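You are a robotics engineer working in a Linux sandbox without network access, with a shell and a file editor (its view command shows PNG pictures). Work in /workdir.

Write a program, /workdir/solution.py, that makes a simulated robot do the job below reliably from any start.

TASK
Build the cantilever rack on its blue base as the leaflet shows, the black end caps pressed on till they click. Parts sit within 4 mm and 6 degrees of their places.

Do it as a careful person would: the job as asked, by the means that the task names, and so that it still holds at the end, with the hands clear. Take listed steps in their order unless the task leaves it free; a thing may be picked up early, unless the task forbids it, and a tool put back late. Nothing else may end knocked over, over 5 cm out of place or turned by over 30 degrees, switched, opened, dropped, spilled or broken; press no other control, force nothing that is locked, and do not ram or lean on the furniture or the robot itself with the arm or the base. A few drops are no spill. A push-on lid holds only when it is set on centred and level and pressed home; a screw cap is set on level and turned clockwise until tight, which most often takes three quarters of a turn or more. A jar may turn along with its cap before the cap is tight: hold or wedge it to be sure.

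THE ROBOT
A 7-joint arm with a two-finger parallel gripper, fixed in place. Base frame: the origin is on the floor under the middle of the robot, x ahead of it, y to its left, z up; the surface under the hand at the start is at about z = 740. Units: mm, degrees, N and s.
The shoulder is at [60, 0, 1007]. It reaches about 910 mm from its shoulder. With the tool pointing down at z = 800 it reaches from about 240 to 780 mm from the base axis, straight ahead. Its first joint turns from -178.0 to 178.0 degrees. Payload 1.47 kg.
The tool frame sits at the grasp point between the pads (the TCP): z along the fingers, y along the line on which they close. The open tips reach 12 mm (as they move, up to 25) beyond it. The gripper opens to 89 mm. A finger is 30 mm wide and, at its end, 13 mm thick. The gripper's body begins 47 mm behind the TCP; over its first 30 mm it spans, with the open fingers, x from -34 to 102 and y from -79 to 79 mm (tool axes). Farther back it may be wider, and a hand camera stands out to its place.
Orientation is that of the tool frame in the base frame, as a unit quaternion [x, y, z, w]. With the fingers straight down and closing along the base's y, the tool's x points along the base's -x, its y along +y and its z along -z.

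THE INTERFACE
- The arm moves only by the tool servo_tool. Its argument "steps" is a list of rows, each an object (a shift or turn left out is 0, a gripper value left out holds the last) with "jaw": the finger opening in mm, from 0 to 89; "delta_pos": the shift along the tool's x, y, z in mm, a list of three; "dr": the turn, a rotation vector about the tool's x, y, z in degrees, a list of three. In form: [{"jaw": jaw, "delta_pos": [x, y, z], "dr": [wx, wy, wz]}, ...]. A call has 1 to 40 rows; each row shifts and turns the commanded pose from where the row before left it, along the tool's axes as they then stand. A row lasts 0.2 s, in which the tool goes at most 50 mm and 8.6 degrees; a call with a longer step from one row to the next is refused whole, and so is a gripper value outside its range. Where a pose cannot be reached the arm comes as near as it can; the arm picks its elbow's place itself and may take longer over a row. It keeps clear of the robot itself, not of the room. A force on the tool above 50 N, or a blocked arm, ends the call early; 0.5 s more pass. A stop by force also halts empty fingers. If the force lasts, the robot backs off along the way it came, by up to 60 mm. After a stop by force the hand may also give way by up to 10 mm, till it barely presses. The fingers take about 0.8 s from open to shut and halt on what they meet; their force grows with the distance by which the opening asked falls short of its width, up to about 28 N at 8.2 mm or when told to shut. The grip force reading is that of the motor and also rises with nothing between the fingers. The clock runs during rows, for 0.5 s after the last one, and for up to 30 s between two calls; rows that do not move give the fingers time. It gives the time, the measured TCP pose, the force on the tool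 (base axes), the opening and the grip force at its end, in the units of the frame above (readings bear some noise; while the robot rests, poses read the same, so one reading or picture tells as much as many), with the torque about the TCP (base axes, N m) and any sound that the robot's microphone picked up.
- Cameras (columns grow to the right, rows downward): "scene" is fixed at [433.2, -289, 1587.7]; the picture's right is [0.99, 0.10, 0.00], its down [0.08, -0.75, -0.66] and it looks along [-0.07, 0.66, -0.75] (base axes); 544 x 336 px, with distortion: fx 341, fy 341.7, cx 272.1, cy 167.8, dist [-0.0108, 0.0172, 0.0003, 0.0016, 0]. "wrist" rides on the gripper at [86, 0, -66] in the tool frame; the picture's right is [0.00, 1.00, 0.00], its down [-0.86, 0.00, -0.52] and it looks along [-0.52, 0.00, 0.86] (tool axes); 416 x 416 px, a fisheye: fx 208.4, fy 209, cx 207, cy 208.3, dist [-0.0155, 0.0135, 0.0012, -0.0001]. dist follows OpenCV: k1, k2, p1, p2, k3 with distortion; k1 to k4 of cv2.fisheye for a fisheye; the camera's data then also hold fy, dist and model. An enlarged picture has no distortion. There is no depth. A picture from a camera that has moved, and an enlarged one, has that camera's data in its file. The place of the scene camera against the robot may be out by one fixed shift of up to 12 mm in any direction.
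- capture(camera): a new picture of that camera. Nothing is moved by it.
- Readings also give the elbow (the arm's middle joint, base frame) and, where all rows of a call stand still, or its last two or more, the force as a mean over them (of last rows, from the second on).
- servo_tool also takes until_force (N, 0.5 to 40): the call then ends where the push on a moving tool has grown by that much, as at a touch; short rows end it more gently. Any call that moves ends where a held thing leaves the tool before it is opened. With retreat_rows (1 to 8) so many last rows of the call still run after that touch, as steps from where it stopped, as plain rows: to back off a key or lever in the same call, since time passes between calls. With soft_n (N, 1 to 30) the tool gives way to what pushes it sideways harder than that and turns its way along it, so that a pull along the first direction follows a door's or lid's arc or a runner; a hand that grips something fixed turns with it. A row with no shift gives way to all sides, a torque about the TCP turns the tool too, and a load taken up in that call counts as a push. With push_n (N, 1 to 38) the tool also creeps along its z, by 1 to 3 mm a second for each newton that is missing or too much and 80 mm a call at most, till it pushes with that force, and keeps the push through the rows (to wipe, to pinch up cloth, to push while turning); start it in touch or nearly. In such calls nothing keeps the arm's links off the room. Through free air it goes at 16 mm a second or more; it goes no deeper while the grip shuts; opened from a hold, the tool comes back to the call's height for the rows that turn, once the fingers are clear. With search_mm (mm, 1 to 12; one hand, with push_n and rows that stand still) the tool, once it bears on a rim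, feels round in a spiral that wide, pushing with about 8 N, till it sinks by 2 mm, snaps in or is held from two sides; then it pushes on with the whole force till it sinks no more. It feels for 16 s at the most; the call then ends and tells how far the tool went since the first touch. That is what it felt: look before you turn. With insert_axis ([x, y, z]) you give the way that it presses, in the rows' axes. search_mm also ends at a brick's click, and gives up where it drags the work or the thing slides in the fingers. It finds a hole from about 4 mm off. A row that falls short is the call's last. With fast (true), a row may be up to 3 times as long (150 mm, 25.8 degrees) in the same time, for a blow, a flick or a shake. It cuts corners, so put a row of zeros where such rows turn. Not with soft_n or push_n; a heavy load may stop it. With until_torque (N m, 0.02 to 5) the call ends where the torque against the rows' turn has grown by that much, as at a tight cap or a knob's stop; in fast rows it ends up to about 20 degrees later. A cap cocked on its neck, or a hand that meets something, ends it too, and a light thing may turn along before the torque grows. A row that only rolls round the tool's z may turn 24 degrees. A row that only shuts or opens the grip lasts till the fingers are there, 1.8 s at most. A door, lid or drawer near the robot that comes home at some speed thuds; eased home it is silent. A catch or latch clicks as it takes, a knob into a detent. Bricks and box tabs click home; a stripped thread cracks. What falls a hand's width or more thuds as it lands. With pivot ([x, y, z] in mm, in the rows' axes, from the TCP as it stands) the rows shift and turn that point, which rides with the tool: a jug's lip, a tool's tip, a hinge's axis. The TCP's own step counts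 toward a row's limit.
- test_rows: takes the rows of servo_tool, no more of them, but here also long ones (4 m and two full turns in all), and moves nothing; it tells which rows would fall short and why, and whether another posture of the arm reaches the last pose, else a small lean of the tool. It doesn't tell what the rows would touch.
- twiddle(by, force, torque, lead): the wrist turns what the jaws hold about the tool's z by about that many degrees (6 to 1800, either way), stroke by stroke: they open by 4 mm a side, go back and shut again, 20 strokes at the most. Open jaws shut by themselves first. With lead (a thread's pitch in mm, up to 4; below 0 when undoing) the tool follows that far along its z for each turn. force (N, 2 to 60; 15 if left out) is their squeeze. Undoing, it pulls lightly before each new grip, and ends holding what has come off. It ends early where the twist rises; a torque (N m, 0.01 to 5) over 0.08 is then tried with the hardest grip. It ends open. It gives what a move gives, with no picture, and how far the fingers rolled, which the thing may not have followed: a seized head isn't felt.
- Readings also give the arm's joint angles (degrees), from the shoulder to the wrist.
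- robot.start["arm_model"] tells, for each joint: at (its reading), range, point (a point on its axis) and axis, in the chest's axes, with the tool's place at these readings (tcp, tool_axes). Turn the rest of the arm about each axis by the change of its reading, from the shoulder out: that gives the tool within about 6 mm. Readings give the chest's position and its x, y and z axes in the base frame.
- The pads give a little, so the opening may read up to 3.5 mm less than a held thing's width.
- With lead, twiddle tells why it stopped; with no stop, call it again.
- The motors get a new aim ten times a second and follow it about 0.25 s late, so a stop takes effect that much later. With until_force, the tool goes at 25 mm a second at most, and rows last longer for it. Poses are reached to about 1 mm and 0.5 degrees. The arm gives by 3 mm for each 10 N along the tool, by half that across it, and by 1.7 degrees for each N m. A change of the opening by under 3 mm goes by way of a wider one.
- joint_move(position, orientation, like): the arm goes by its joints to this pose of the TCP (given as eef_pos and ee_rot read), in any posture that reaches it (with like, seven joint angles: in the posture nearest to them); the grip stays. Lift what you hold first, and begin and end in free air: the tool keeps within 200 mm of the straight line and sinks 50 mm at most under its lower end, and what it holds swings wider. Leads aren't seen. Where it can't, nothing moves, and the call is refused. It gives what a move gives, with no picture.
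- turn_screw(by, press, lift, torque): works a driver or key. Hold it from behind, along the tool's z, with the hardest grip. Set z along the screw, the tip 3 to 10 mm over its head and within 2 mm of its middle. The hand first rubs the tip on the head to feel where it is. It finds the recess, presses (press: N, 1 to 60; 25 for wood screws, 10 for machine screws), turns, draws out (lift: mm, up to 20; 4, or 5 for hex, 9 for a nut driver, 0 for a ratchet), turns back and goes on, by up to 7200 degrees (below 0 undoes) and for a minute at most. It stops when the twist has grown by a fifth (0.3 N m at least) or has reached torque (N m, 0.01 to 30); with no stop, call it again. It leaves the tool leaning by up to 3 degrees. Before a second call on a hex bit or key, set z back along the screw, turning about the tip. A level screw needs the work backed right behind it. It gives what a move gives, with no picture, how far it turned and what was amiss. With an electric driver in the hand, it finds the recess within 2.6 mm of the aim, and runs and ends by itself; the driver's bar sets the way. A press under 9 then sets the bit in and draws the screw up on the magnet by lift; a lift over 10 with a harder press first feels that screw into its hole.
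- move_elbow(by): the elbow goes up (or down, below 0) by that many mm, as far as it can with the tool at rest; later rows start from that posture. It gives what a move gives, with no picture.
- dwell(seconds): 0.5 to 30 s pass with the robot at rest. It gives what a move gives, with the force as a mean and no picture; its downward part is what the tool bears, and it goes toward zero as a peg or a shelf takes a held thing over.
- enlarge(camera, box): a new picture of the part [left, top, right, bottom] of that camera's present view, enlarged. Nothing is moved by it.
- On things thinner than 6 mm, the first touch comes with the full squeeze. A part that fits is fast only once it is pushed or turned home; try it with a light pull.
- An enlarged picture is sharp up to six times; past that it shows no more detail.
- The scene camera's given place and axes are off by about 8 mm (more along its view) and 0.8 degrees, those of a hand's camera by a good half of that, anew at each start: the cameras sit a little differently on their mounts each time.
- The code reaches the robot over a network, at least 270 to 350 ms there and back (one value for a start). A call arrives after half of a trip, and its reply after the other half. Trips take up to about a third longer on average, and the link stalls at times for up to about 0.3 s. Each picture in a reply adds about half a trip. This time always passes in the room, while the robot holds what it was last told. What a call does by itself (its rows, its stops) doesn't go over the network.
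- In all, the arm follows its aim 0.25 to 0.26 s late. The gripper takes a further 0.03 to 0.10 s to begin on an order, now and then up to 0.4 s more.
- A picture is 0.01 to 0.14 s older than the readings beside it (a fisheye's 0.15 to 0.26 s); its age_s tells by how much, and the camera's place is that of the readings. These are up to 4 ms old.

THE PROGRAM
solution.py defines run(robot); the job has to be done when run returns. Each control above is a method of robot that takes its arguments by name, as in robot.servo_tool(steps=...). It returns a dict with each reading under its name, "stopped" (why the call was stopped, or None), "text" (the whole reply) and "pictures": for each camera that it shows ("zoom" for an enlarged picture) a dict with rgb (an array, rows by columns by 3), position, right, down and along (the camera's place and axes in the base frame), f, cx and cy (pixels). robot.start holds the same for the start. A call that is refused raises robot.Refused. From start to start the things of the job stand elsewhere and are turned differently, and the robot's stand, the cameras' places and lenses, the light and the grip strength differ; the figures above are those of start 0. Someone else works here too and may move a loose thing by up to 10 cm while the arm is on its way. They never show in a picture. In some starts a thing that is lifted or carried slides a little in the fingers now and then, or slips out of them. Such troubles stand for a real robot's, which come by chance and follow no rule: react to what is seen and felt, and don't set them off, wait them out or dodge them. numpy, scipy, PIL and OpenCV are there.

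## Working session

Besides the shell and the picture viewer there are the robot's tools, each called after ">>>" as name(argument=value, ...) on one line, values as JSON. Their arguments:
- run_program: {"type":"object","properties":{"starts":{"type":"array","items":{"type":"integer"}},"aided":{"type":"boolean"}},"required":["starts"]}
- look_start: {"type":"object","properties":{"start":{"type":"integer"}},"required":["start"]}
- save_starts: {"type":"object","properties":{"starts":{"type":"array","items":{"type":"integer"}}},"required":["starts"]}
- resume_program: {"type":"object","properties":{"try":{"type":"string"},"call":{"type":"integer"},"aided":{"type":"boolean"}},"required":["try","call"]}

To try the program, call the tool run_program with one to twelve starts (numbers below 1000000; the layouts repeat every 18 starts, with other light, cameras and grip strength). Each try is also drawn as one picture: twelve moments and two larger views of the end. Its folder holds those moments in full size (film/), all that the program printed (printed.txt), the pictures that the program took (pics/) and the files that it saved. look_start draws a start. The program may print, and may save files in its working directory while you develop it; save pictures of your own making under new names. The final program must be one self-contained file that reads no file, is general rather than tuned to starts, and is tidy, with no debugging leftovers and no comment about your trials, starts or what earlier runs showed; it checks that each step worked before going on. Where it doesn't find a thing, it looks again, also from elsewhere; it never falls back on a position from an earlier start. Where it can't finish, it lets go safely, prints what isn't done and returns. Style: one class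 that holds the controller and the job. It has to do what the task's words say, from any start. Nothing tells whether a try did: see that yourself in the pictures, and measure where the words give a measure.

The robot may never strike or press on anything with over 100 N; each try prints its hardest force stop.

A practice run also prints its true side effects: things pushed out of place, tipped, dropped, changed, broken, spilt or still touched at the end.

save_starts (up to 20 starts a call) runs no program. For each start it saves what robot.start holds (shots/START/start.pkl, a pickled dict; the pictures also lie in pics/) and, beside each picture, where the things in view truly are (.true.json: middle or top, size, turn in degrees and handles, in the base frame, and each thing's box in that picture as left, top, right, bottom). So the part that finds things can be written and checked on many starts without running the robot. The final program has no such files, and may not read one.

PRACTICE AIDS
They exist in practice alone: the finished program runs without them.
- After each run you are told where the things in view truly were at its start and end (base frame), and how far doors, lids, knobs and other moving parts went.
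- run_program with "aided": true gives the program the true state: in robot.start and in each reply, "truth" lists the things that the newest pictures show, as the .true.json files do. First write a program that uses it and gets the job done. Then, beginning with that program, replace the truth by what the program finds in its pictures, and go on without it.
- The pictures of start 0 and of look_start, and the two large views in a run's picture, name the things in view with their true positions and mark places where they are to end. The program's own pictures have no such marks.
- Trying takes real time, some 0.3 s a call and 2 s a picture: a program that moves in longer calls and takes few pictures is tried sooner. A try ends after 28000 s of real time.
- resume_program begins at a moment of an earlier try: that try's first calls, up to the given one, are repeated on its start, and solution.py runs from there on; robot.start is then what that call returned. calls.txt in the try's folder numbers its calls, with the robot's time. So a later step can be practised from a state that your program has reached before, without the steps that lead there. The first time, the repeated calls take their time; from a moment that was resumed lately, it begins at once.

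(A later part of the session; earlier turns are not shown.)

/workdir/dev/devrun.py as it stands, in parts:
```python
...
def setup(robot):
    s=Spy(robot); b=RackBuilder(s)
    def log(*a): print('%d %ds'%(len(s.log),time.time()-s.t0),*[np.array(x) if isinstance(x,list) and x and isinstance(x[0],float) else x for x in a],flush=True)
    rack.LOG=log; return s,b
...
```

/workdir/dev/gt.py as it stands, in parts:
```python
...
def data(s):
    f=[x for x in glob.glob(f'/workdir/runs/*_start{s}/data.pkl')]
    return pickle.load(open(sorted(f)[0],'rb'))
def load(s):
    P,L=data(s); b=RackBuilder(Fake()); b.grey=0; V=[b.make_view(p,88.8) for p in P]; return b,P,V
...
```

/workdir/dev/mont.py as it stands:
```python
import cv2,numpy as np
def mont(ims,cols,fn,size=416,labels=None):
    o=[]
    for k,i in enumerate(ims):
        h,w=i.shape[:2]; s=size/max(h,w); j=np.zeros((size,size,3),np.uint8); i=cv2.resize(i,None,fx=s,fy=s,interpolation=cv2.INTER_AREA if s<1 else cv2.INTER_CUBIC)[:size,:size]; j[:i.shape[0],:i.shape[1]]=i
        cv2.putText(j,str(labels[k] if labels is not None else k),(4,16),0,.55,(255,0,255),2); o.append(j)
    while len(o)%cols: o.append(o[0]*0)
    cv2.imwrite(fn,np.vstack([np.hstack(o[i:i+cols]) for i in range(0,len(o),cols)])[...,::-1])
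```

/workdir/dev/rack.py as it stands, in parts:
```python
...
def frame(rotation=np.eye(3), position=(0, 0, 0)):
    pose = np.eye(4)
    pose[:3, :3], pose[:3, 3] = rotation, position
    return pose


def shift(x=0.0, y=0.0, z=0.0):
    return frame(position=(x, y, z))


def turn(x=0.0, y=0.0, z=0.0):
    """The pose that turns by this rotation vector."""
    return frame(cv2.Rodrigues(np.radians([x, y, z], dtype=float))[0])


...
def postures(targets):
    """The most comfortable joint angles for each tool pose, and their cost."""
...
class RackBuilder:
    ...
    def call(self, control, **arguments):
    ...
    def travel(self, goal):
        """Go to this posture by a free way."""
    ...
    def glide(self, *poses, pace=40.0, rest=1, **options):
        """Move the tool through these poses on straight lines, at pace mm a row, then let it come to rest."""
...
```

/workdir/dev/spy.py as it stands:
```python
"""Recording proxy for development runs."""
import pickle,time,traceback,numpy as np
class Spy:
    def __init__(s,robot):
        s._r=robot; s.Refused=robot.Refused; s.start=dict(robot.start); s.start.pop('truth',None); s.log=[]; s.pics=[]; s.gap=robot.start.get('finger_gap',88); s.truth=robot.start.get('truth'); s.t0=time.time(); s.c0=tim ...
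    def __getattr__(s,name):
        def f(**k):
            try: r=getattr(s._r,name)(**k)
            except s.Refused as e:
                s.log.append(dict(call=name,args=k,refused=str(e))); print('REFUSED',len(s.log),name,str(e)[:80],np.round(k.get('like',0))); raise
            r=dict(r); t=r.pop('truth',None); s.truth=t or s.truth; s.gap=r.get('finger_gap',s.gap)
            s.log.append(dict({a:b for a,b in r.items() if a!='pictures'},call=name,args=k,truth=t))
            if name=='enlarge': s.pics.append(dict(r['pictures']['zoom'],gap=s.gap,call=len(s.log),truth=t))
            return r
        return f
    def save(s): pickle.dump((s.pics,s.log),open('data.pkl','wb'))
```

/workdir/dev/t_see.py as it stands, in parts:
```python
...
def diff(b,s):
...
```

View /workdir/runs/014_start72/film.png

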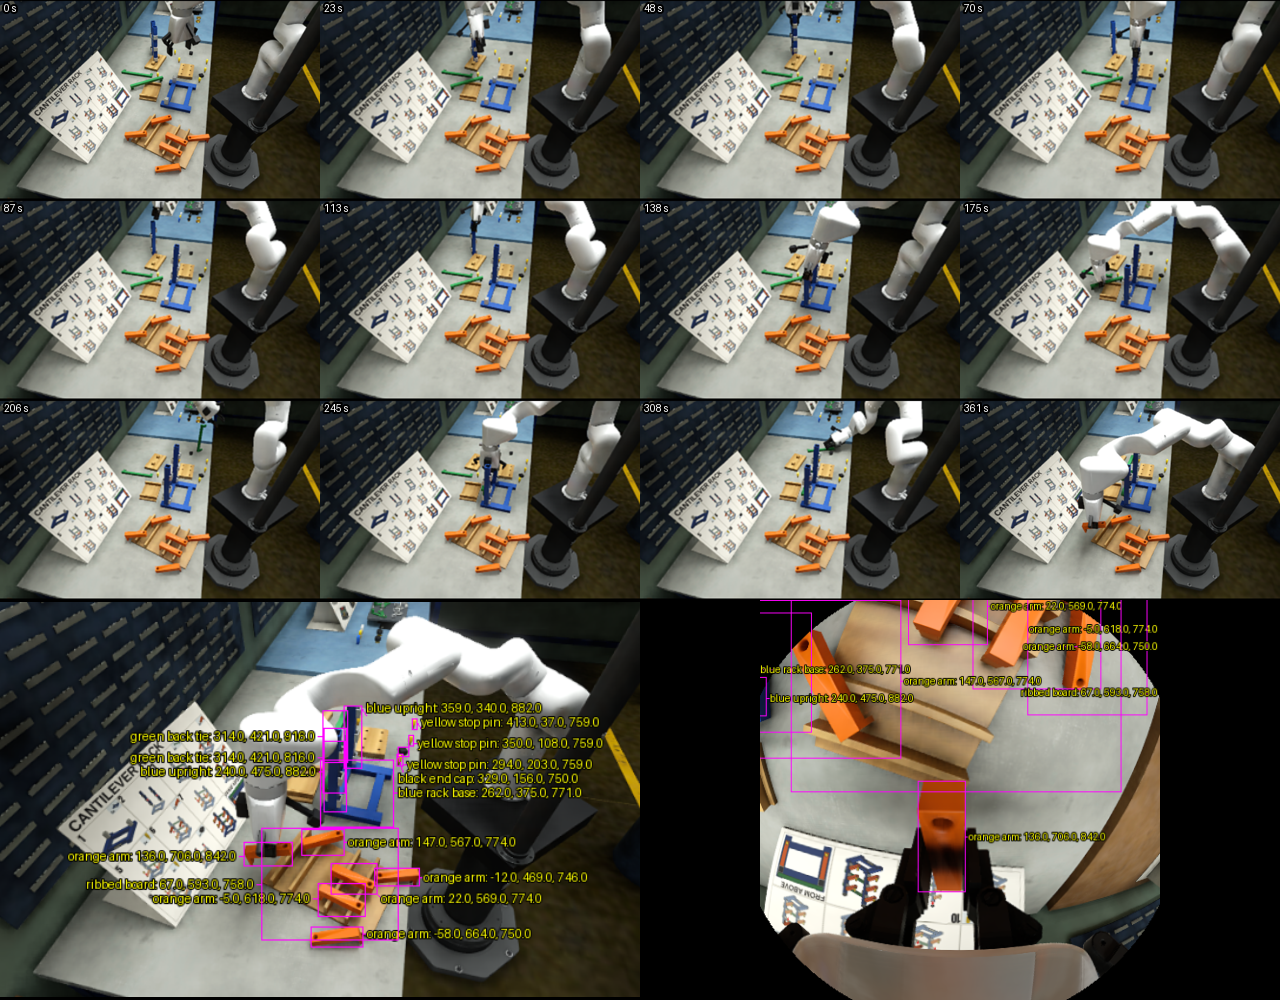

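```bash
cd /workdir/runs/014_start72; grep -E '^[0-9]+ [0-9]+s' printed.txt | sed -n 29,62p | grep -v ' rack ' | cut -c1-150; python3 - <<'EOF'
import pickle,numpy as np,sys
sys.path.insert(0,'/workdir/dev')
from mont import mont
P,L=pickle.load(open('data.pkl','rb'))
for i in (51,52,73,74,75,76,77): print(i+1,L[i]['call'],len(L[i]['args'].get('steps',[])),L[i]['args'].get('steps',[0])[0],L[i]['eef_pos'],L[i]['force'],L[i]['stopped'])
print([(l['force'][2],i+1) for i,l in enumerate(L) if l['call']=='dwell'])
Q=P[4:20]+P[-8:]
mont([p['rgb'] for p in Q],6,'/tmp/m.png',300,[p['call'] for p in Q])
EOF
```

```text
78 153s in [ 1.7  1.7  7.8 -0.1  0.5  0.2] [ 0.2  0.  -5.8] [0.1 0.  0. ] stopped in row 11: the force on the tool changed by as much as was asked; th
79 159s search [ 1.2  1.6 -0.6  0.4  0.1  0.2] time: 136.4
83 165s plan tie 6.1 [432.6 482.9 762.1] [35.8  0.  21. ] [ 0.  0. -1.] [ 54.  47.   0.  80.  -1.  55. -25.]
91 178s confirm tie [ 0.1 -0.8  0.1 -0.9 -0.2 -0.3] 0.89 [1.  0.9]
94 183s STUCK the fingers met something on their way to the tie
94 183s plan tie 7.6 [433.4 482.8 762.2] [35.8  0.  21. ] [ 0.  0. -1.] [ 54.  46.   0.  80.  -2.  54. -24.]
101 193s confirm tie [ 0.  -0.2 -0.3 -0.8  0.1  0. ] 0.89 [1.  0.9]
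104 197s took [-2.3  1.   1.8  0.1 -0.2 -0.1] 14.7 25.9
108 204s grip tie [-0.3 -0.1  0.5  0.1  0.4  0.1] 0.73
108 206s plan tie 18.0 [564. -30. 840.] [38.4 -0.1 23.4] [-0. -0. -1.] [ 27.  50.   0.  91. -65. 109. 145.]
115 221s grip tie [ 0.1  0.1  0.1  0.1 -0.   0.1] 0.79
117 225s down [-0.2  0.5  0.2 -0.  -0.  -0.1] [-0.7  0.1 -0.1] stopped in row 6: the force on the tool changed by as much as was asked; the commanded 
119 229s plan tie 8.6 [564.5 -29.9 840. ] [35.8  0.  21. ] [ 0.  0. -1.] [ 27.  50.   0.  91. -66. 108. 145.]
132 249s confirm tie [ 0.2 -0.8  0.1 -1.  -0.1 -0.2] 0.92 [0.9 0.9]
135 253s took [ 0.4 -0.5 -1.8  0.1 -0.1 -0.2] 14.7 25.7
139 260s grip tie [-0.2 -0.   1.4  0.5 -0.6  0.2] 0.71
139 260s plan tie 3.2 [315.3 421.3 816.6] [35.5  0.1 20.6] [ 0. -0. -1.] [ 55.  13.   0. 123.  -1.  44. 104.]
143 269s grip tie [-0.  -0.2  0.4 -0.1  0.7  0.1] 0.72
145 273s trim [ 0.4 -0.3 -0.1] [-0.   0.1 -0. ]
146 278s in [-1.4  0.1 -1.5 -0.  -0.2  0. ] [0.  0.1 0.2] [-0.1 -0.1 -0.1] stopped in row 10: the force on the tool changed by as much as was asked; t
150 284s plan tie 12.9 [568.9 476.8 747.7] [17.9 20.8 13. ] [-0. -1.  0.] [44. 56.  0. 66. -1. 59.  0.]
158 296s confirm tie [-1.8 -0.6  0.5 -0.2 -0.3 -0.1] 0.88 [1. 1.]
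161 300s took [ 1.3  0.7  2.7  0.1  0.  -0.2] 14.9 25.6
165 309s grip tie [ 0.2 -0.1  0.4 -0.2 -0.2  0.1] 0.72
165 310s plan tie 10.9 [654.   78.  747.5] [19.4 23.9 12.8] [-0. -1.  0.] [  6.  35.  -0. 102.   0.  43. -61.]
169 319s grip tie [-0.  -0.1  0.1 -0.5  0.   0. ] 0.77
52 servo_tool 1 {'delta_pos': [-3.837742077722851, 0.4881618711410738, 34.87688602038929], 'dr': [0.2230347175046022, 0.10154195456382013, -1.597380525901214]} [703.3, 263.4, 992.6] [0.1, 0.8, 2.5] None
53 servo_tool 3 {'delta_pos': [-1.4253353215197535, -0.5486099808944118, 21.40907360773815], 'dr': [0.11141326408126082, -0.2896887271605333, 0.007234919903945176]} [703.9, 271.9, 946.1] [-0.4, -0.7, 0.9] None
74 servo_tool 5 {'delta_pos': [-0.37256488102457297, 0.05978512323201812, -0.23817896357365953], 'dr': [0.1203820880629382, -0.01193470428473326, 0.2058709522312789]} [237.6, 472.2, 1013.3] [0.3, 0.6, -3.9] None
75 servo_tool 2 {'delta_pos': [1.9414775484772235, 0.8365187221297106, -0.4042745663180085], 'dr': [7.504740353045091e-16, 4.986628312700324e-17, 7.642171988469667e-17]} [240.0, 474.2, 1014.4] [0.2, -0.7, -4.5] None
76 servo_tool 2 {'delta_pos': [-1.3579035671957627, 0.7852330737420914, -0.11887303196522225], 'dr': [7.504740353045091e-16, 4.986628312700324e-17, 7.642171988469667e-17]} [238.5, 472.0, 1014.6] [-0.4, 0.7, -4.1] None
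77 servo_tool 2 {'delta_pos': [1.0839129008310238, 0.11627124844852688, 0.7296683122094691], 'dr': [7.504740353045091e-16, 4.986628312700324e-17, 7.642171988469667e-17]} [240.6, 472.8, 1014.1] [0.6, 0.5, -3.9] None
78 servo_tool 13 {'delta_pos': [-0.982123484274022, 0.06737418516146221, 3.7909328612610786], 'dr': [6.253950294204243e-17, 4.155523593916937e-18, 6.368476657058056e-18]} [241.2, 472.5, 979.0] [0.2, 0.0, -5.8] stopped in row 11: the force on the tool changed by as much as was asked; the commanded pose now lies on the row's line, as far along as the tool got
[(-0.2, 3), (0.2, 6), (-0.2, 9), (-0.4, 12), (-0.1, 16), (-0.5, 21), (-4.5, 28), (-4.7, 31), (-0.5, 41), (0.4, 46), (-0.1, 50), (0.1, 58), (-0.5, 62), (-3.9, 69), (-4.7, 72), (0.2, 82), (0.4, 87), (-1.0, 90), (0.3, 97), (-0.2, 100), (-1.1, 107), (-1.8, 114), (0.7, 125), (1.1, 131), (-1.0, 138), (-1.6, 142), (0.6, 149), (0.5, 154), (0.3, 157), (-1.4, 164), (-2.1, 168), (-0.1, 176), (0.1, 179), (-2.3, 186), (-1.3, 189), (0.2, 197), (1.1, 202), (1.3, 205), (-1.6, 212)]
```

View /tmp/m.png

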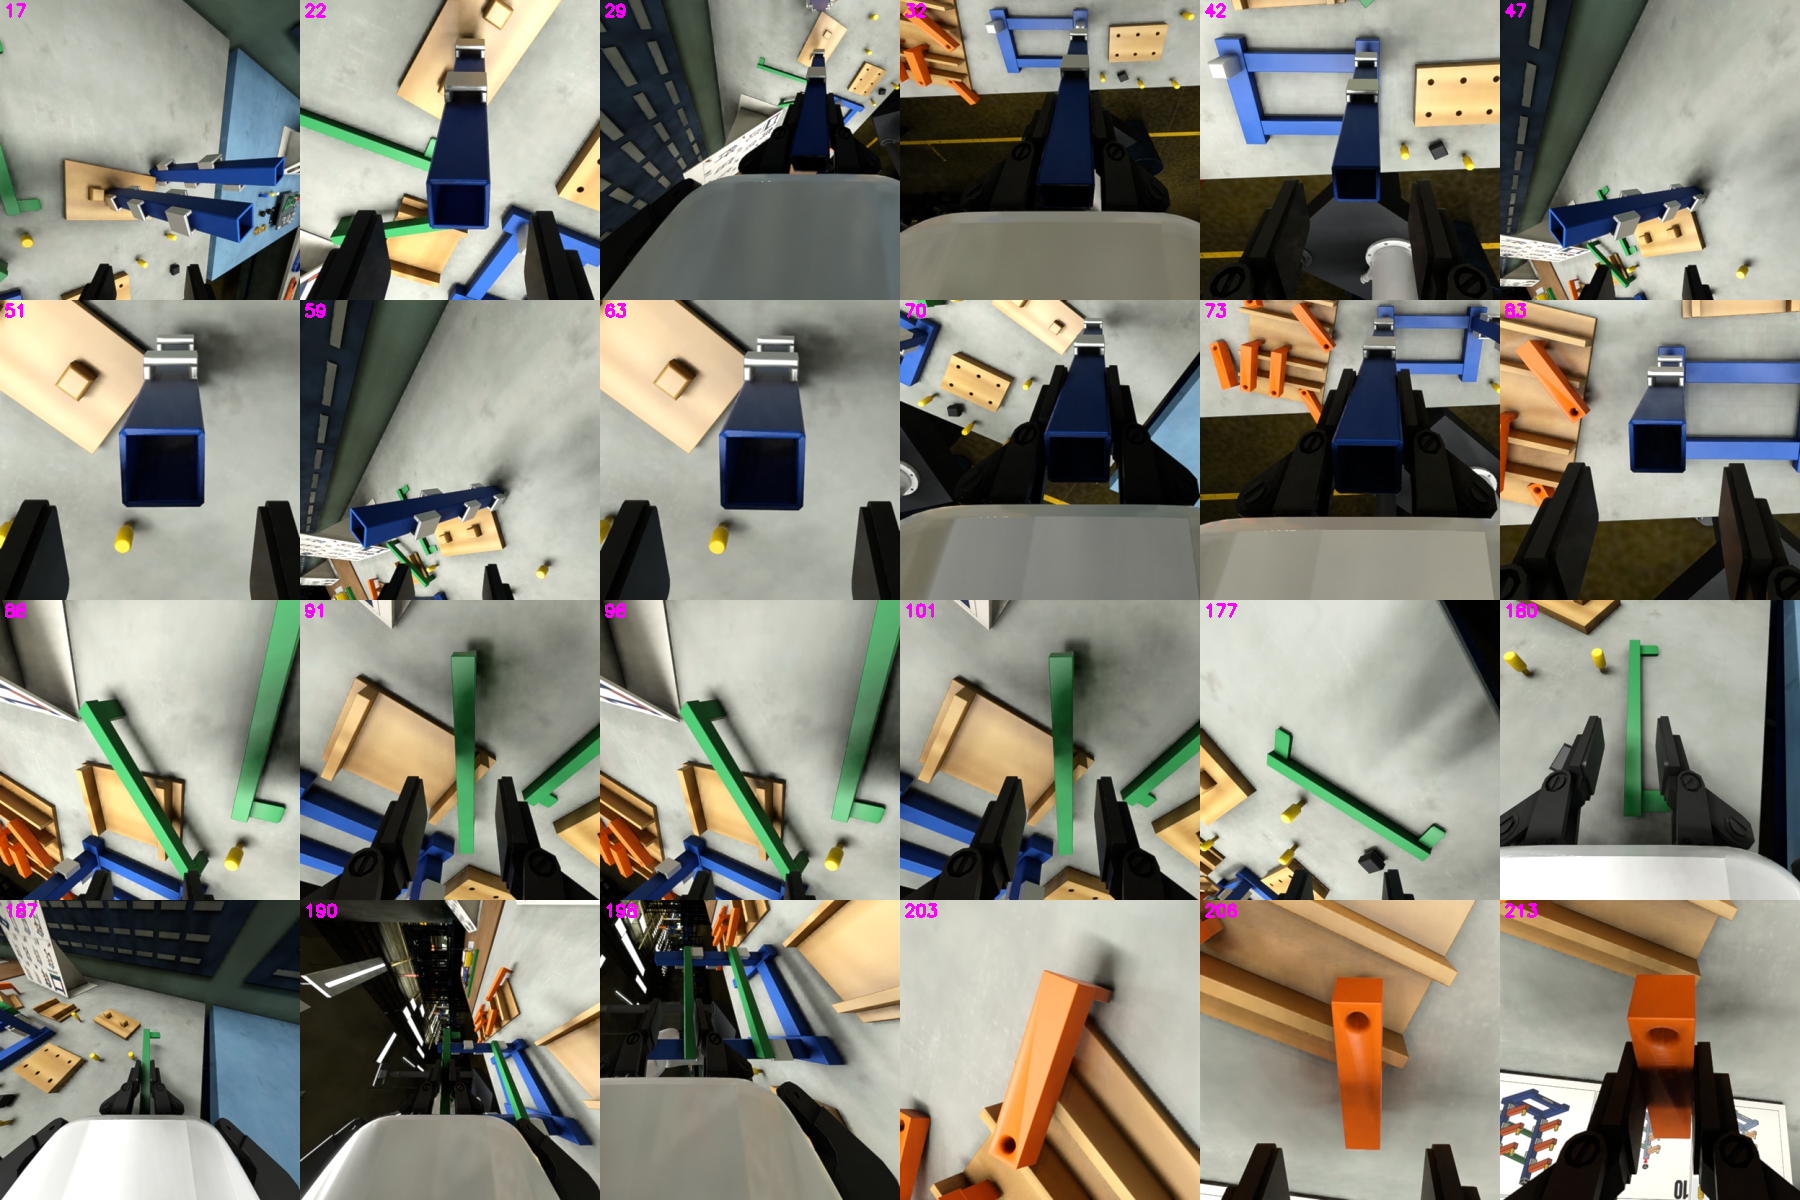

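```bash
cd /workdir/dev; cat > t3.py <<'EOF'
from dv import *
P,L=pickle.load(open(sys.argv[1],'rb'))
aim=None
for i,l in enumerate(L):
    if 'eef_pos' not in l: continue
    T=frame(Rotation.from_quat(l['ee_rot']).as_matrix(),l['eef_pos'])
    if l['call']=='joint_move': aim=frame(Rotation.from_quat(l['args']['orientation']).as_matrix(),l['args']['position'])
    if l['call']=='servo_tool' and aim is not None:
        for r in l['args']['steps']: aim=aim@shift(*r.get('delta_pos',(0,0,0)))@turn(*r.get('dr',(0,0,0)))
    if l['stopped']: aim=None
    if aim is not None and int(sys.argv[2])<=i+1<=int(sys.argv[3]):
        e=Rotation.from_matrix(T[:3,:3]@aim[:3,:3].T).as_rotvec(degrees=True)
        print(i+1,l['call'][:5],len(l['args'].get('steps',[])),aim[:3,3],T[:3,3]-aim[:3,3],e,'rv',Rotation.from_matrix(T[:3,:3]).as_euler('xyz',degrees=True),l['force'])
EOF
python3 t3.py ../runs/014_start72/data.pkl 20 78;python3 t3.py ../runs/014_start72/data.pkl 128 146
```

```text
20 joint 0 [ 601.69  322.21 1040.18] [0.11 0.09 0.72] [ 0.2  -0.03  0.05] rv [-179.66    0.07  -22.01] [-0.2, 1.0, -0.4]
21 dwell 0 [ 601.69  322.21 1040.18] [0.11 0.09 0.32] [ 0.2  -0.03  0.05] rv [-179.66    0.07  -22.01] [-0.7, 0.4, -0.5]
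23 servo 1 [ 600.6   323.17 1004.15] [0.7  0.23 1.15] [-0.12  0.11  0.28] rv [179.53  -0.56 -23.07] [-0.2, -0.4, -0.1]
24 servo 3 [600.17 322.87 963.17] [0.93 1.73 0.33] [-0.04 -0.02 -0.01] rv [-180.     -0.58  -23.54] [-0.1, 0.3, -0.2]
25 servo 1 [600.17 322.87 963.17] [ 0.63  1.73 -0.37] [-0.07 -0.13 -0.01] rv [-179.97   -0.7   -23.54] [0.5, -0.4, -0.7]
26 servo 1 [600.23 322.85 988.17] [0.37 2.15 0.33] [-0.04 -0.02 -0.01] rv [-180.     -0.58  -23.54] [-0.1, -0.1, -5.0]
27 servo 4 [ 600.25  322.81 1033.17] [ 1.65  0.29 -0.07] [-0.15  0.   -0.01] rv [179.89  -0.61 -23.54] [-0.5, -0.3, -4.5]
28 dwell 0 [ 600.25  322.81 1033.17] [1.75 0.29 0.13] [-0.04 -0.02 -0.01] rv [-180.     -0.58  -23.54] [0.0, -0.8, -4.5]
30 joint 0 [ 360.66  341.36 1041.18] [-0.36 -0.06  0.02] [0.28 0.05 0.22] rv [-179.54    0.56   41.48] [0.1, -0.6, -3.8]
31 dwell 0 [ 360.66  341.36 1041.18] [ 0.04  0.14 -0.18] [0.03 0.08 0.22] rv [-179.72    0.75   41.48] [0.6, -0.3, -4.7]
33 servo 5 [ 361.57  341.89 1022.73] [-0.77 -0.59 -0.53] [ 0.    0.05 -0.04] rv [-179.79   -0.08   41.11] [0.6, 0.2, -3.7]
34 servo 2 [ 362.39  343.   1023.12] [ 0.31  0.5  -0.42] [ 0.    0.05 -0.04] rv [-179.79   -0.08   41.11] [-0.6, 0.1, -4.1]
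35 servo 2 [ 361.32  341.91 1023.01] [0.48 0.59 0.29] [ 0.    0.05 -0.04] rv [-179.79   -0.08   41.11] [-0.2, -0.2, -3.5]
36 servo 2 [ 361.15  341.82 1022.3 ] [ 0.05 -0.02  0.2 ] [ 0.    0.05 -0.04] rv [-179.79   -0.08   41.11] [0.5, 0.4, -3.7]
44 joint 0 [ 694.54  178.32 1060.  ] [ 0.46 -0.42  0.2 ] [ 0.11  0.18 -0.01] rv [-141.08   -6.25    6.32] [0.3, 0.4, 1.3]
45 joint 0 [694.54 178.32 975.09] [ 0.16 -0.52  0.61] [0.21 0.15 0.1 ] rv [-140.98   -6.29    6.42] [-0.6, -0.3, -0.1]
46 dwell 0 [694.54 178.32 975.09] [-0.24 -0.12  0.01] [0.11 0.14 0.1 ] rv [-141.08   -6.29    6.42] [-0.5, 0.4, 0.4]
48 joint 0 [ 694.66  178.18 1060.  ] [ 0.34 -0.48  0.4 ] [-0.02  0.08 -0.09] rv [-141.19   -6.35    6.29] [-0.1, 0.5, 0.1]
49 joint 0 [ 699.71  257.25 1023.36] [-0.11 -0.35  0.34] [-0.12  0.14 -0.23] rv [-179.89  -14.77   72.69] [-0.2, -0.6, -0.5]
50 dwell 0 [ 699.71  257.25 1023.36] [0.39 0.05 0.54] [-0.19  0.21 -0.06] rv [-179.84  -14.68   72.84] [-0.7, 0.3, -0.1]
52 servo 1 [701.72 262.16 988.67] [1.58 1.24 3.93] [ 0.31 -0.18 -0.08] rv [179.71 -15.37  74.54] [0.1, 0.8, 2.5]
53 servo 3 [703.02 270.46 946.57] [ 0.88  1.44 -0.47] [ 0.23  0.03 -0.14] rv [-179.88  -14.66   74.42] [-0.4, -0.7, 0.9]
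54 servo 4 [ 699.71  256.04 1024.1 ] [-0.81  0.26 -1.4 ] [-0.13 -0.01  0.08] rv [179.8  -14.46  74.78] [0.9, -0.3, -0.6]
55 servo 1 [ 699.71  256.04 1024.1 ] [-0.91  0.26 -1.8 ] [-0.04  0.06  0.09] rv [179.89 -14.53  74.77] [-0.1, 0.4, 0.3]
56 joint 0 [ 695.47  178.43 1060.  ] [0.13 0.17 0.4 ] [ 0.23  0.08 -0.04] rv [-140.97   -6.36    6.27] [-0.6, 0.2, 0.9]
57 joint 0 [695.47 178.43 975.27] [0.83 0.37 0.33] [0.22 0.   0.18] rv [-140.99   -6.44    6.49] [0.0, -0.5, 1.0]
58 dwell 0 [695.47 178.43 975.27] [0.33 0.17 0.63] [ 0.12 -0.07  0.03] rv [-141.09   -6.5     6.35] [-0.8, -0.9, 0.1]
60 joint 0 [ 695.5   177.96 1060.  ] [0.5  0.14 0.3 ] [-0.07 -0.02 -0.12] rv [-141.2    -6.5     6.36] [0.6, -0.6, -0.8]
61 joint 0 [ 701.01  257.61 1023.58] [ 0.39  0.29 -0.38] [-0.13 -0.13  0.06] rv [179.77 -14.71  74.62] [-0.6, 0.3, 0.2]
62 dwell 0 [ 701.01  257.61 1023.58] [0.19 0.29 0.32] [-0.04 -0.19 -0.2 ] rv [179.73 -14.8   74.38] [0.9, 0.4, -0.5]
64 servo 1 [701.83 261.81 988.89] [ 1.07  0.99 -0.79] [-0.18 -0.09 -0.1 ] rv [179.9  -14.78  74.35] [-0.1, 0.6, 0.5]
65 servo 2 [703.58 271.04 951.42] [ 0.02  0.16 -2.02] [-0.33 -0.27 -0.09] rv [179.73 -14.8   74.38] [-0.1, -0.3, -0.2]
66 servo 1 [703.58 271.04 951.42] [-0.28 -0.04 -2.82] [-0.08  0.36 -0.16] rv [-179.56  -14.87   74.12] [-0.3, 0.0, 0.1]
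67 servo 1 [703.42 271.01 976.42] [ 0.08  0.79 -0.72] [-0.1   0.18 -0.02] rv [-179.75  -14.9    74.31] [-0.3, -0.3, -4.0]
68 servo 4 [ 703.28  270.92 1021.42] [ 0.22 -1.02  1.78] [-0.1   0.18 -0.02] rv [-179.75  -14.9    74.31] [-0.6, 0.4, -3.5]
69 dwell 0 [ 703.28  270.92 1021.42] [ 0.22 -1.02  1.48] [-0.1   0.18 -0.02] rv [-179.75  -14.9    74.31] [0.3, 0.0, -3.9]
71 joint 0 [ 238.44  473.57 1044.1 ] [-0.24 -0.07 -0.3 ] [-0.1  -0.22  0.15] rv [-179.52  -14.67   41.37] [-0.1, 0.3, -3.2]
72 dwell 0 [ 238.44  473.57 1044.1 ] [ 0.06  0.03 -0.2 ] [-0.1  -0.22  0.15] rv [-179.52  -14.67   41.37] [-0.5, -0.2, -4.7]
74 servo 5 [ 238.03  473.27 1014.24] [-0.43 -1.07 -0.94] [ 0.03  0.13 -0.09] rv [-179.    -14.47   40.84] [0.3, 0.6, -3.9]
75 servo 2 [ 239.92  473.8  1015.11] [ 0.08  0.4  -0.71] [ 0.03  0.13 -0.09] rv [-179.    -14.47   40.84] [0.2, -0.7, -4.5]
76 servo 2 [ 239.43  472.33 1014.87] [-0.93 -0.33 -0.27] [ 0.03  0.13 -0.09] rv [-179.    -14.47   40.84] [-0.4, 0.7, -4.1]
77 servo 2 [ 240.43  473.06 1014.43] [ 0.17 -0.26 -0.33] [ 0.03  0.13 -0.09] rv [-179.    -14.47   40.84] [0.6, 0.5, -3.9]
128 joint 0 [ 455.03  -37.44 1001.65] [ 0.27  0.04 -0.05] [-0.09 -0.21 -0.17] rv [130.62  -2.53 -50.78] [0.1, 0.2, 0.2]
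129 joint 0 [ 492.96   43.35 1060.  ] [0.04 0.05 0.5 ] [-0.11  0.12  0.2 ] rv [ 43.4  -89.84  43.4 ] [0.5, -0.1, 0.7]
130 joint 0 [569.36  51.   890.8 ] [ 0.04 -0.2  -0.2 ] [-0.23  0.01 -0.03] rv [ -1.72 -89.77  88.28] [0.1, 0.2, 1.1]
131 dwell 0 [569.36  51.   890.8 ] [-0.06 -0.1  -0.1 ] [-0.06  0.06  0.03] rv [ 43.31 -89.92  43.31] [0.2, -0.7, 1.1]
133 servo 1 [567.89  31.03 875.6 ] [-0.59  1.87  0.5 ] [-0.    0.27  0.12] rv [ 85.53 -90.     0.  ] [0.2, 0.0, -0.7]
134 servo 3 [565.54 -10.89 875.17] [-1.14  0.09  0.13] [-0.16  0.05  0.04] rv [-56.73 -89.51 142.2 ] [0.0, 0.0, 0.5]
135 servo 1 [565.54 -10.89 875.17] [-1.14  0.39 -0.07] [-0.09  0.22  0.09] rv [-47.24 -89.68 132.76] [-0.3, -0.5, -0.4]
136 servo 1 [565.45 -10.94 900.17] [0.05 1.24 0.73] [-0.16  0.05  0.04] rv [-56.73 -89.51 142.2 ] [-0.1, -0.7, -1.0]
137 servo 4 [565.41 -11.06 945.17] [0.69 0.86 0.13] [-0.16  0.05  0.04] rv [-56.73 -89.51 142.2 ] [-0.1, -0.1, -1.0]
138 dwell 0 [565.41 -11.06 945.17] [ 0.69  0.76 -0.07] [-0.04  0.16  0.04] rv [-61.3  -89.67 146.77] [0.6, 0.6, -1.0]
140 joint 0 [ 278.84  297.2  1300.  ] [0.26 0.1  0.1 ] [ 0.12 -0.09  0.16] rv [179.56  -0.7  -48.31] [0.6, -0.7, -1.2]
141 joint 0 [372.63 424.58 881.2 ] [ 0.07  0.02 -0.  ] [ 0.27 -0.03 -0.2 ] rv [179.62  -0.55 -48.67] [0.3, -1.2, -1.9]
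142 dwell 0 [372.63 424.58 881.2 ] [ 0.17 -0.08 -0.2 ] [ 0.21  0.12 -0.2 ] rv [179.47  -0.49 -48.67] [0.3, -0.3, -1.6]
144 servo 6 [337.87 394.41 866.88] [ 0.63 -0.81  1.12] [ 0.18 -0.16 -0.2 ] rv [179.69  -0.14 -48.41] [2.0, 2.7, -1.6]
145 servo 2 [337.56 395.03 865.43] [ 0.34 -0.43  1.17] [ 0.12 -0.01 -0.1 ] rv [179.53  -0.08 -48.31] [1.5, 1.5, -0.2]<sys>:0: UserWarning: Gimbal lock detected. Setting third angle to zero since it is not possible to uniquely determine all angles.
```

```bash
cd /workdir; cp solution.py dev/sol_build.py; cat > solution.py <<'EOF'
import sys; sys.path.insert(0,'/workdir/dev')
from devrun import *
def run(robot):
    s,b=setup(robot)
    T=shift(300,380,1120)@turn(z=33)@turn(x=180)@turn(y=12)
    b.unexplored=np.zeros((0,4,4)); b.glide(shift(z=60)@b.tool)
    b.travel(postures(T[None])[0][0]); b.call('dwell',seconds=1)
    rng=np.random.default_rng(0)
    for n,sz in [(1,.7)]*8+[(1,30)]*6+[(10,.35)]*4+[(5,8)]*6:
        d=rng.uniform(-sz,sz,3)*.8
        b.call('servo_tool',steps=[{'delta_pos':d.tolist()}]*n); b.call('dwell',seconds=.5); b.call('dwell',seconds=1.5)
    s.save()
EOF
```

```text
(no output)
```

>>> run_program(starts=[72])

```text
start 72: the program ran to its end; ended at 136 s after 75 calls; force stops 0; side effects: none; picture: runs/015_start72/film.png
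truly, at the start (base frame, mm): blue rack base middle [262.0, 375.0, 771.0], turned -48.0 degrees; blue upright middle [705.0, 274.0, 860.0], turned -17.0 degrees; blue upright middle [602.0, 323.0, 878.0], turned -112.0 degrees; orange arm middle [-5.0, 618.0, 774.0], turned -61.0 degrees; yellow stop pin middle [468.0, 388.0, 759.0], turned 28.0 degrees; orange arm middle [22.0, 569.0, 774.0], turned -61.0 degrees; yellow stop pin middle [413.0, 37.0, 759.0], turned 177.0 degrees; orange arm middle [-58.0, 664.0, 750.0], turned 149.0 degrees; yellow stop pin middle [350.0, 108.0, 759.0], turned -162.0 degrees; orange arm middle [137.0, 704.0, 773.0], turned -37.0 degrees; yellow stop pin middle [294.0, 203.0, 759.0], turned 148.0 degrees; orange arm middle [147.0, 567.0, 774.0], turned -15.0 degrees; yellow stop pin middle [621.0, 149.0, 759.0], turned -17.0 degrees; orange arm middle [-12.0, 469.0, 746.0], turned 153.0 degrees; yellow stop pin middle [528.0, 181.0, 759.0], turned -156.0 degrees; green back tie middle [433.0, 483.0, 762.0], turned 80.0 degrees
truly, at the end (base frame, mm): blue rack base middle [262.0, 375.0, 771.0], turned -48.0 degrees; blue upright middle [705.0, 274.0, 860.0], turned -17.0 degrees; blue upright middle [602.0, 323.0, 878.0], turned -112.0 degrees; orange arm middle [-5.0, 618.0, 774.0], turned -61.0 degrees; yellow stop pin middle [468.0, 388.0, 759.0], turned 28.0 degrees; orange arm middle [22.0, 569.0, 774.0], turned -61.0 degrees; yellow stop pin middle [413.0, 37.0, 759.0], turned 177.0 degrees; orange arm middle [-58.0, 664.0, 750.0], turned 149.0 degrees; yellow stop pin middle [350.0, 108.0, 759.0], turned -162.0 degrees; orange arm middle [137.0, 704.0, 773.0], turned -37.0 degrees; yellow stop pin middle [294.0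, 203.0, 759.0], turned 148.0 degrees; orange arm middle [147.0, 567.0, 774.0], turned -15.0 degrees; yellow stop pin middle [621.0, 149.0, 759.0], turned -17.0 degrees; orange arm middle [-12.0, 469.0, 746.0], turned 153.0 degrees; yellow stop pin middle [528.0, 181.0, 759.0], turned -156.0 degrees; green back tie middle [433.0, 483.0, 762.0], turned 80.0 degrees
```

```bash
cd /workdir/dev; python3 t3.py ../runs/015_start72/data.pkl 3 80 | awk '{$1=$1};1' | sed 's/rv.*//' | awk 'NR%3!=1'
```

```text
4 se
5 dwell 0 [ 299.9 380.24 1120.53] [ 0.3 -0.04 -0.23] [-0.07 -0.12 0.18] 
7 se
8 dwell 0 [ 299.72 379.71 1119.97] [0.48 0.49 0.33] [-0.07 -0.12 0.18] 
10 se
11 dwell 0 [ 299.97 379.56 1119.95] [0.23 0.64 0.35] [-0.07 -0.12 0.18] 
13 se
14 dwell 0 [ 300.47 379.46 1120.59] [-0.27 0.74 0.61] [-0.07 -0.12 0.18] 
16 se
17 dwell 0 [ 300.55 380.14 1120.42] [-0.35 0.06 0.78] [-0.07 -0.12 0.18] 
19 se
20 dwell 0 [ 300.49 379.61 1120.3 ] [0.51 0.09 0.8 ] [-0.07 -0.12 0.18] 
22 se
23 dwell 0 [ 300.16 379.51 1120.77] [-0.06 0.79 0.33] [-0.07 -0.12 0.18] 
25 se
26 dwell 0 [ 299.95 379.14 1120.53] [0.15 1.16 0.57] [-0.07 -0.12 0.18] 
28 se
29 dwell 0 [ 305.61 389.48 1098.33] [ 0.19 -0.48 1.17] [-0.07 -0.12 0.18] 
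31 se
32 dwell 0 [ 330.66 395.12 1096.07] [ 0.24 -1.22 0.03] [-0.07 -0.12 0.18] 
34 se
35 dwell 0 [ 332.12 402.43 1115.08] [ 1.08 -0.63 -0.68] [-0.07 -0.12 0.18] 
37 se
38 dwell 0 [ 339.92 406.04 1126.2 ] [ 0.08 -0.44 -0.6 ] [-0.07 -0.12 0.18] 
40 se
41 dwell 0 [ 353.17 392.36 1105.68] [-0.87 0.44 -0.38] [-0.07 -0.12 0.18] 
43 se
44 dwell 0 [ 347.95 384.87 1112.62] [-0.95 -0.67 -0.12] [-0.07 -0.12 0.18] 
46 se
47 dwell 0 [ 347.79 385.85 1113.33] [0.41 0.65 0.97] [-0.07 -0.12 0.18] 
49 se
50 dwell 0 [ 348.87 388.37 1113.11] [-1.17 1.23 0.99] [-0.07 -0.12 0.18] 
52 se
53 dwell 0 [ 348.25 385.75 1111.05] [ 0.25 0.95 -0.35] [-0.07 -0.12 0.18] 
55 se
56 dwell 0 [ 347.77 382.92 1113.16] [ 1.33 0.78 -0.16] [-0.07 -0.12 0.18] 
58 se
59 dwell 0 [ 326.42 395.75 1114.09] [ 1.28 0.55 -0.39] [-0.07 -0.12 0.18] 
61 se
62 dwell 0 [ 327.59 417.06 1146.08] [ 0.61 0.14 -1.08] [-0.07 -0.12 0.18] 
64 se
65 dwell 0 [ 307.5 427.02 1170.43] [ 0.6 1.98 -1.03] [-0.07 -0.12 0.18] 
67 se
68 dwell 0 [ 306.62 441.82 1160.73] [ 1.38 1.18 -1.13] [-0.07 -0.12 0.18] 
70 se
71 dwell 0 [ 304.75 406.86 1165.18] [1.05 0.54 0.42] [-0.07 -0.12 0.18] 
73 se
74 dwell 0 [ 293.31 389.58 1133.19] [ 1.59 0.92 -1.29] [-0.07 -0.12 0.18] 
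```

```bash
cd /workdir/dev; cat > t4.py <<'EOF'
from dv import *
P,L=pickle.load(open('../runs/015_start72/data.pkl','rb'))
pos=np.array([l['eef_pos'] for l in L[2::3]]); R=Rotation.from_quat(L[2]['ee_rot']).as_matrix()
d=np.array([np.sum([r['delta_pos'] for r in l['args']['steps']],0) for l in L[3::3]])@R.T
best=min((np.abs((lambda q:q-np.rint(q))((pos-pos[0])@turn(z=a)[:3,:3])[:,:2]).mean(),a) for a in np.arange(0,90,.05)); print(best)
Q=turn(z=best[1])[:3,:3]
for a,b,l in zip(np.diff(pos,axis=0)@Q,d@Q,L[3::3]): print(len(l['args']['steps']),a,b,a-b)
EOF
python3 t4.py
```

```text
(np.float64(0.13435661509403007), np.float64(44.900000000000006))
1 [0. 0. 0.] [0.09 0.24 0.53] [-0.09 -0.24 -0.53]
1 [0. 0. 0.] [-0.5  -0.26 -0.56] [0.5  0.26 0.56]
1 [0. 0. 0.] [ 0.07 -0.28 -0.02] [-0.07  0.28  0.02]
1 [0.  0.  0.9] [ 0.28 -0.42  0.65] [-0.28  0.42  0.25]
1 [0. 0. 0.] [ 0.54  0.42 -0.17] [-0.54 -0.42  0.17]
1 [ 0.21 -0.92 -0.1 ] [-0.42 -0.33 -0.12] [ 0.63 -0.59  0.02]
1 [-0.21  1.06  0.  ] [-0.31  0.15  0.47] [ 0.09  0.91 -0.47]
1 [0. 0. 0.] [-0.41 -0.11 -0.25] [0.41 0.11 0.25]
1 [ 10.18   2.14 -21.6 ] [ 11.31   3.31 -22.19] [-1.13 -1.17  0.59]
1 [ 21.31 -14.32  -3.4 ] [ 21.77 -13.62  -2.22] [-0.46 -0.7  -1.18]
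1 [ 7.13  4.04 18.3 ] [ 6.17  4.21 19.01] [ 0.97 -0.16 -0.71]
1 [ 7.5  -2.11 11.2 ] [ 8.07 -2.89 11.13] [-0.57  0.79  0.07]
1 [ -0.32 -17.75 -20.3 ] [ -0.2  -19.1  -20.48] [-0.13  1.35  0.18]
1 [-9.82 -2.35  7.2 ] [-8.98 -1.63  6.94] [-0.84 -0.72  0.26]
10 [2.4  0.85 1.8 ] [0.57 0.81 0.7 ] [1.84 0.04 1.1 ]
10 [ 1.9   2.48 -0.2 ] [ 2.54  1.03 -0.22] [-0.64  1.45  0.02]
10 [-1.48 -2.62 -3.4 ] [-2.28 -1.43 -2.06] [ 0.8  -1.19 -1.34]
10 [-1.69 -2.55  2.3 ] [-2.33 -1.66  2.12] [ 0.64 -0.88  0.18]
5 [-6.26 24.03  0.7 ] [-6.14 24.14  0.87] [-0.12 -0.11 -0.17]
5 [15.11 14.45 31.2 ] [15.81 14.39 31.96] [-0.7   0.06 -0.76]
5 [-5.84 22.62 24.5 ] [-7.28 21.27 24.3 ] [1.44 1.35 0.2 ]
5 [ 9.74  9.92 -9.8 ] [ 9.79 11.11 -9.72] [-0.05 -1.19 -0.08]
5 [-26.69 -23.66   6.  ] [-25.93 -23.51   4.48] [-0.76 -0.16  1.52]
5 [-19.65  -4.28 -33.6 ] [-20.27  -4.3  -31.99] [ 0.62  0.02 -1.61]
```

```bash
cd /workdir/dev; cat >> t4.py <<'EOF'
print()
D=np.array([l['args']['steps'][0]['delta_pos'] for l in L[3::3]]); N=np.array([len(l['args']['steps']) for l in L[3::3]])[:,None]
for q in (.001,.1,.2,.25,.5,1):
    e=(pos[1:]-pos[0])-np.cumsum(np.rint(D/q)*q*N,0)@R.T; print(q,e.std(0),np.diff(e,axis=0).std(0))
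e=(pos[1:]-pos[0])-np.cumsum(D*N,0)@R.T
for k in range(len(e)): print(N[k],(pos[k+1]-pos[0])@Q,e[k]@Q,e[k]@R, np.array(L[5+3*k]['joint angles']), np.array(L[3+3*k]['eef_pos'])-pos[k+1],np.array(L[4+3*k]['eef_pos'])-pos[k+1])
EOF
python3 t4.py | tail -31 | tr -s ' '
```

```text
0.001 [0.76 0.73 0.71] [0.73 0.8 0.71]
0.1 [0.52 0.64 0.54] [0.66 0.76 0.67]
0.2 [0.66 1.02 0.72] [0.72 0.91 0.8 ]
0.25 [0.76 1.41 0.65] [0.73 0.94 0.73]
0.5 [0.63 1.99 1.18] [0.7 1.34 1.26]
1 [1.05 1.42 2.63] [0.96 1.62 1.45]
[1] [0. 0. 0.] [-0.09 -0.24 -0.53] [-0.15 0.26 0.51] [ 57.3 -14. 2.8 109.6 -5.1 73.6 27.8] [0. 0. 0.] [0. 0. 0.]
[1] [0. 0. 0.] [0.4 0.01 0.03] [ 0.39 -0.09 0.05] [ 57.3 -14. 2.8 109.6 -5.1 73.6 27.8] [0. 0. 0.] [0. 0. 0.]
[1] [0. 0. 0.] [0.33 0.29 0.05] [ 0.27 -0.35 0. ] [ 57.3 -14. 2.8 109.6 -5.1 73.6 27.8] [0. 0. 0.] [0. 0. 0.]
[1] [0. 0. 0.9] [0.05 0.71 0.31] [-0.03 -0.7 -0.32] [ 57.3 -14. 2.8 109.4 -5.1 73.8 27.8] [0. 0. 0.] [0. 0. 0.]
[1] [0. 0. 0.9] [-0.49 0.29 0.47] [-0.43 -0.18 -0.58] [ 57.3 -14. 2.8 109.4 -5.1 73.8 27.8] [0. 0. 0.] [0. 0. 0.]
[1] [ 0.21 -0.92 0.8 ] [ 0.14 -0.3 0.49] [ 0.3 0.27 -0.44] [ 57.3 -14. 2.7 109.4 -5.1 73.8 27.7] [-0.8 0.5 0.1] [0. 0. 0.]
[1] [-0. 0.14 0.8 ] [0.23 0.6 0.03] [ 0.11 -0.64 -0. ] [ 57.3 -14. 2.8 109.4 -5.1 73.8 27.8] [-0.1 0.1 0. ] [0. 0. 0.]
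[1] [-0. 0.14 0.8 ] [0.64 0.71 0.27] [ 0.53 -0.83 -0.17] [ 57.3 -14. 2.8 109.4 -5.1 73.8 27.8] [0. 0. 0.] [0. 0. 0.]
[1] [ 10.18 2.28 -20.8 ] [-0.49 -0.45 0.87] [-0.2 0.55 -0.93] [ 57. -12.4 3. 111.5 -5.2 70.2 28.1] [0.1 0.3 0.4] [0. 0. 0.]
[1] [ 31.49 -12.04 -24.2 ] [-0.95 -1.15 -0.31] [-0.75 1.32 0.16] [ 55.9 -9.1 1.8 108.9 -5.1 69.3 25.8] [-0.4 -0.1 1.2] [-0.1 0. 0. ]
[1] [38.62 -7.99 -5.9 ] [ 0.01 -1.32 -1.02] [0.06 1.28 1.06] [ 55.8 -7.3 2.2 104. -5.1 72.4 25.8] [ 0. -0.1 -0.5] [0. 0. 0.]
[1] [ 46.12 -10.1 5.3 ] [-0.56 -0.53 -0.95] [-0.63 0.63 0.84] [ 55.5 -5.7 2. 100.5 -5.1 74.3 25.3] [ 0.1 -0.2 -0.3] [0. 0. 0.]
[1] [ 45.8 -27.85 -15. ] [-0.69 0.82 -0.78] [-0.98 -0.66 0.58] [ 54.4 -6.9 0.9 105.1 -4.8 70.6 23.3] [0. 0.1 0.2] [0. 0. 0.]
[1] [ 35.97 -30.2 -7.8 ] [-1.53 0.1 -0.52] [-1.59 0.22 0.19] [ 54.3 -8.7 1. 105.8 -4.7 71.8 23.1] [ 0.2 0.4 -0.1] [0. 0. 0.]
[10] [ 38.38 -29.35 -6. ] [0.31 0.14 0.58] [ 0.39 -0.2 -0.51] [ 54.3 -8.2 1. 105.1 -4.7 72. 23.1] [0.1 0. 0. ] [0.1 0. 0. ]
[10] [ 40.28 -26.87 -6.2 ] [-0.33 1.58 0.6 ] [-0.51 -1.48 -0.73] [ 54.4 -7.8 1.2 104.6 -4.8 72. 23.4] [-0.1 0. 0.2] [0. 0. 0.]
[10] [ 38.8 -29.49 -9.6 ] [ 0.47 0.4 -0.74] [ 0.21 -0.49 0.8 ] [ 54.2 -8.2 1.1 105.6 -4.7 71.5 23.2] [ 0.2 -0.1 -0.1] [0. 0. 0.]
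[10] [ 37.11 -32.04 -7.3 ] [ 1.1 -0.48 -0.56] [1.04 0.25 0.79] [ 54.1 -8.6 1. 105.6 -4.7 71.8 22.8] [ 0. -0.1 0. ] [0. 0. 0.]
[5] [30.84 -8.01 -6.6 ] [ 0.99 -0.59 -0.73] [0.91 0.38 0.94] [ 55.1 -8.8 3. 105.6 -5. 72.2 25.9] [-0.3 0.1 0.1] [0. 0. 0.]
[5] [45.95 6.44 24.6 ] [ 0.28 -0.53 -1.49] [0.07 0.46 1.54] [55.4 -4.3 4.2 95.7 -5.3 77.8 27. ] [-0.2 0.1 0.2] [0. 0. 0.1]
[5] [40.11 29.06 49.1 ] [ 1.72 0.82 -1.29] [ 1.22 -1.15 1.58] [56.6 -3. 6. 90.1 -5.8 82.3 29.6] [-0.1 0.1 0.2] [ 0. -0.1 0. ]
[5] [49.85 38.98 39.3 ] [ 1.68 -0.37 -1.37] [1.39 0.02 1.7 ] [56.9 -1. 6.7 89.5 -6.2 81.1 30.7] [-0.1 0.2 0. ] [0. 0. 0.]
[5] [23.17 15.31 45.3 ] [ 0.92 -0.53 0.14] [1.01 0.33 0.07] [55.6 -7.2 5.6 95.3 -5.1 81.2 28.3] [ 0.2 -0.3 -0.1] [0. 0. 0.]
[5] [ 3.52 11.04 11.7 ] [ 1.54 -0.51 -1.46] [1.27 0.18 1.77] [ 55.3 -12.5 5.7 106.1 -4.6 75.6 28.5] [ 0. -0.1 -0.1] [ 0. 0. -0.1]
```

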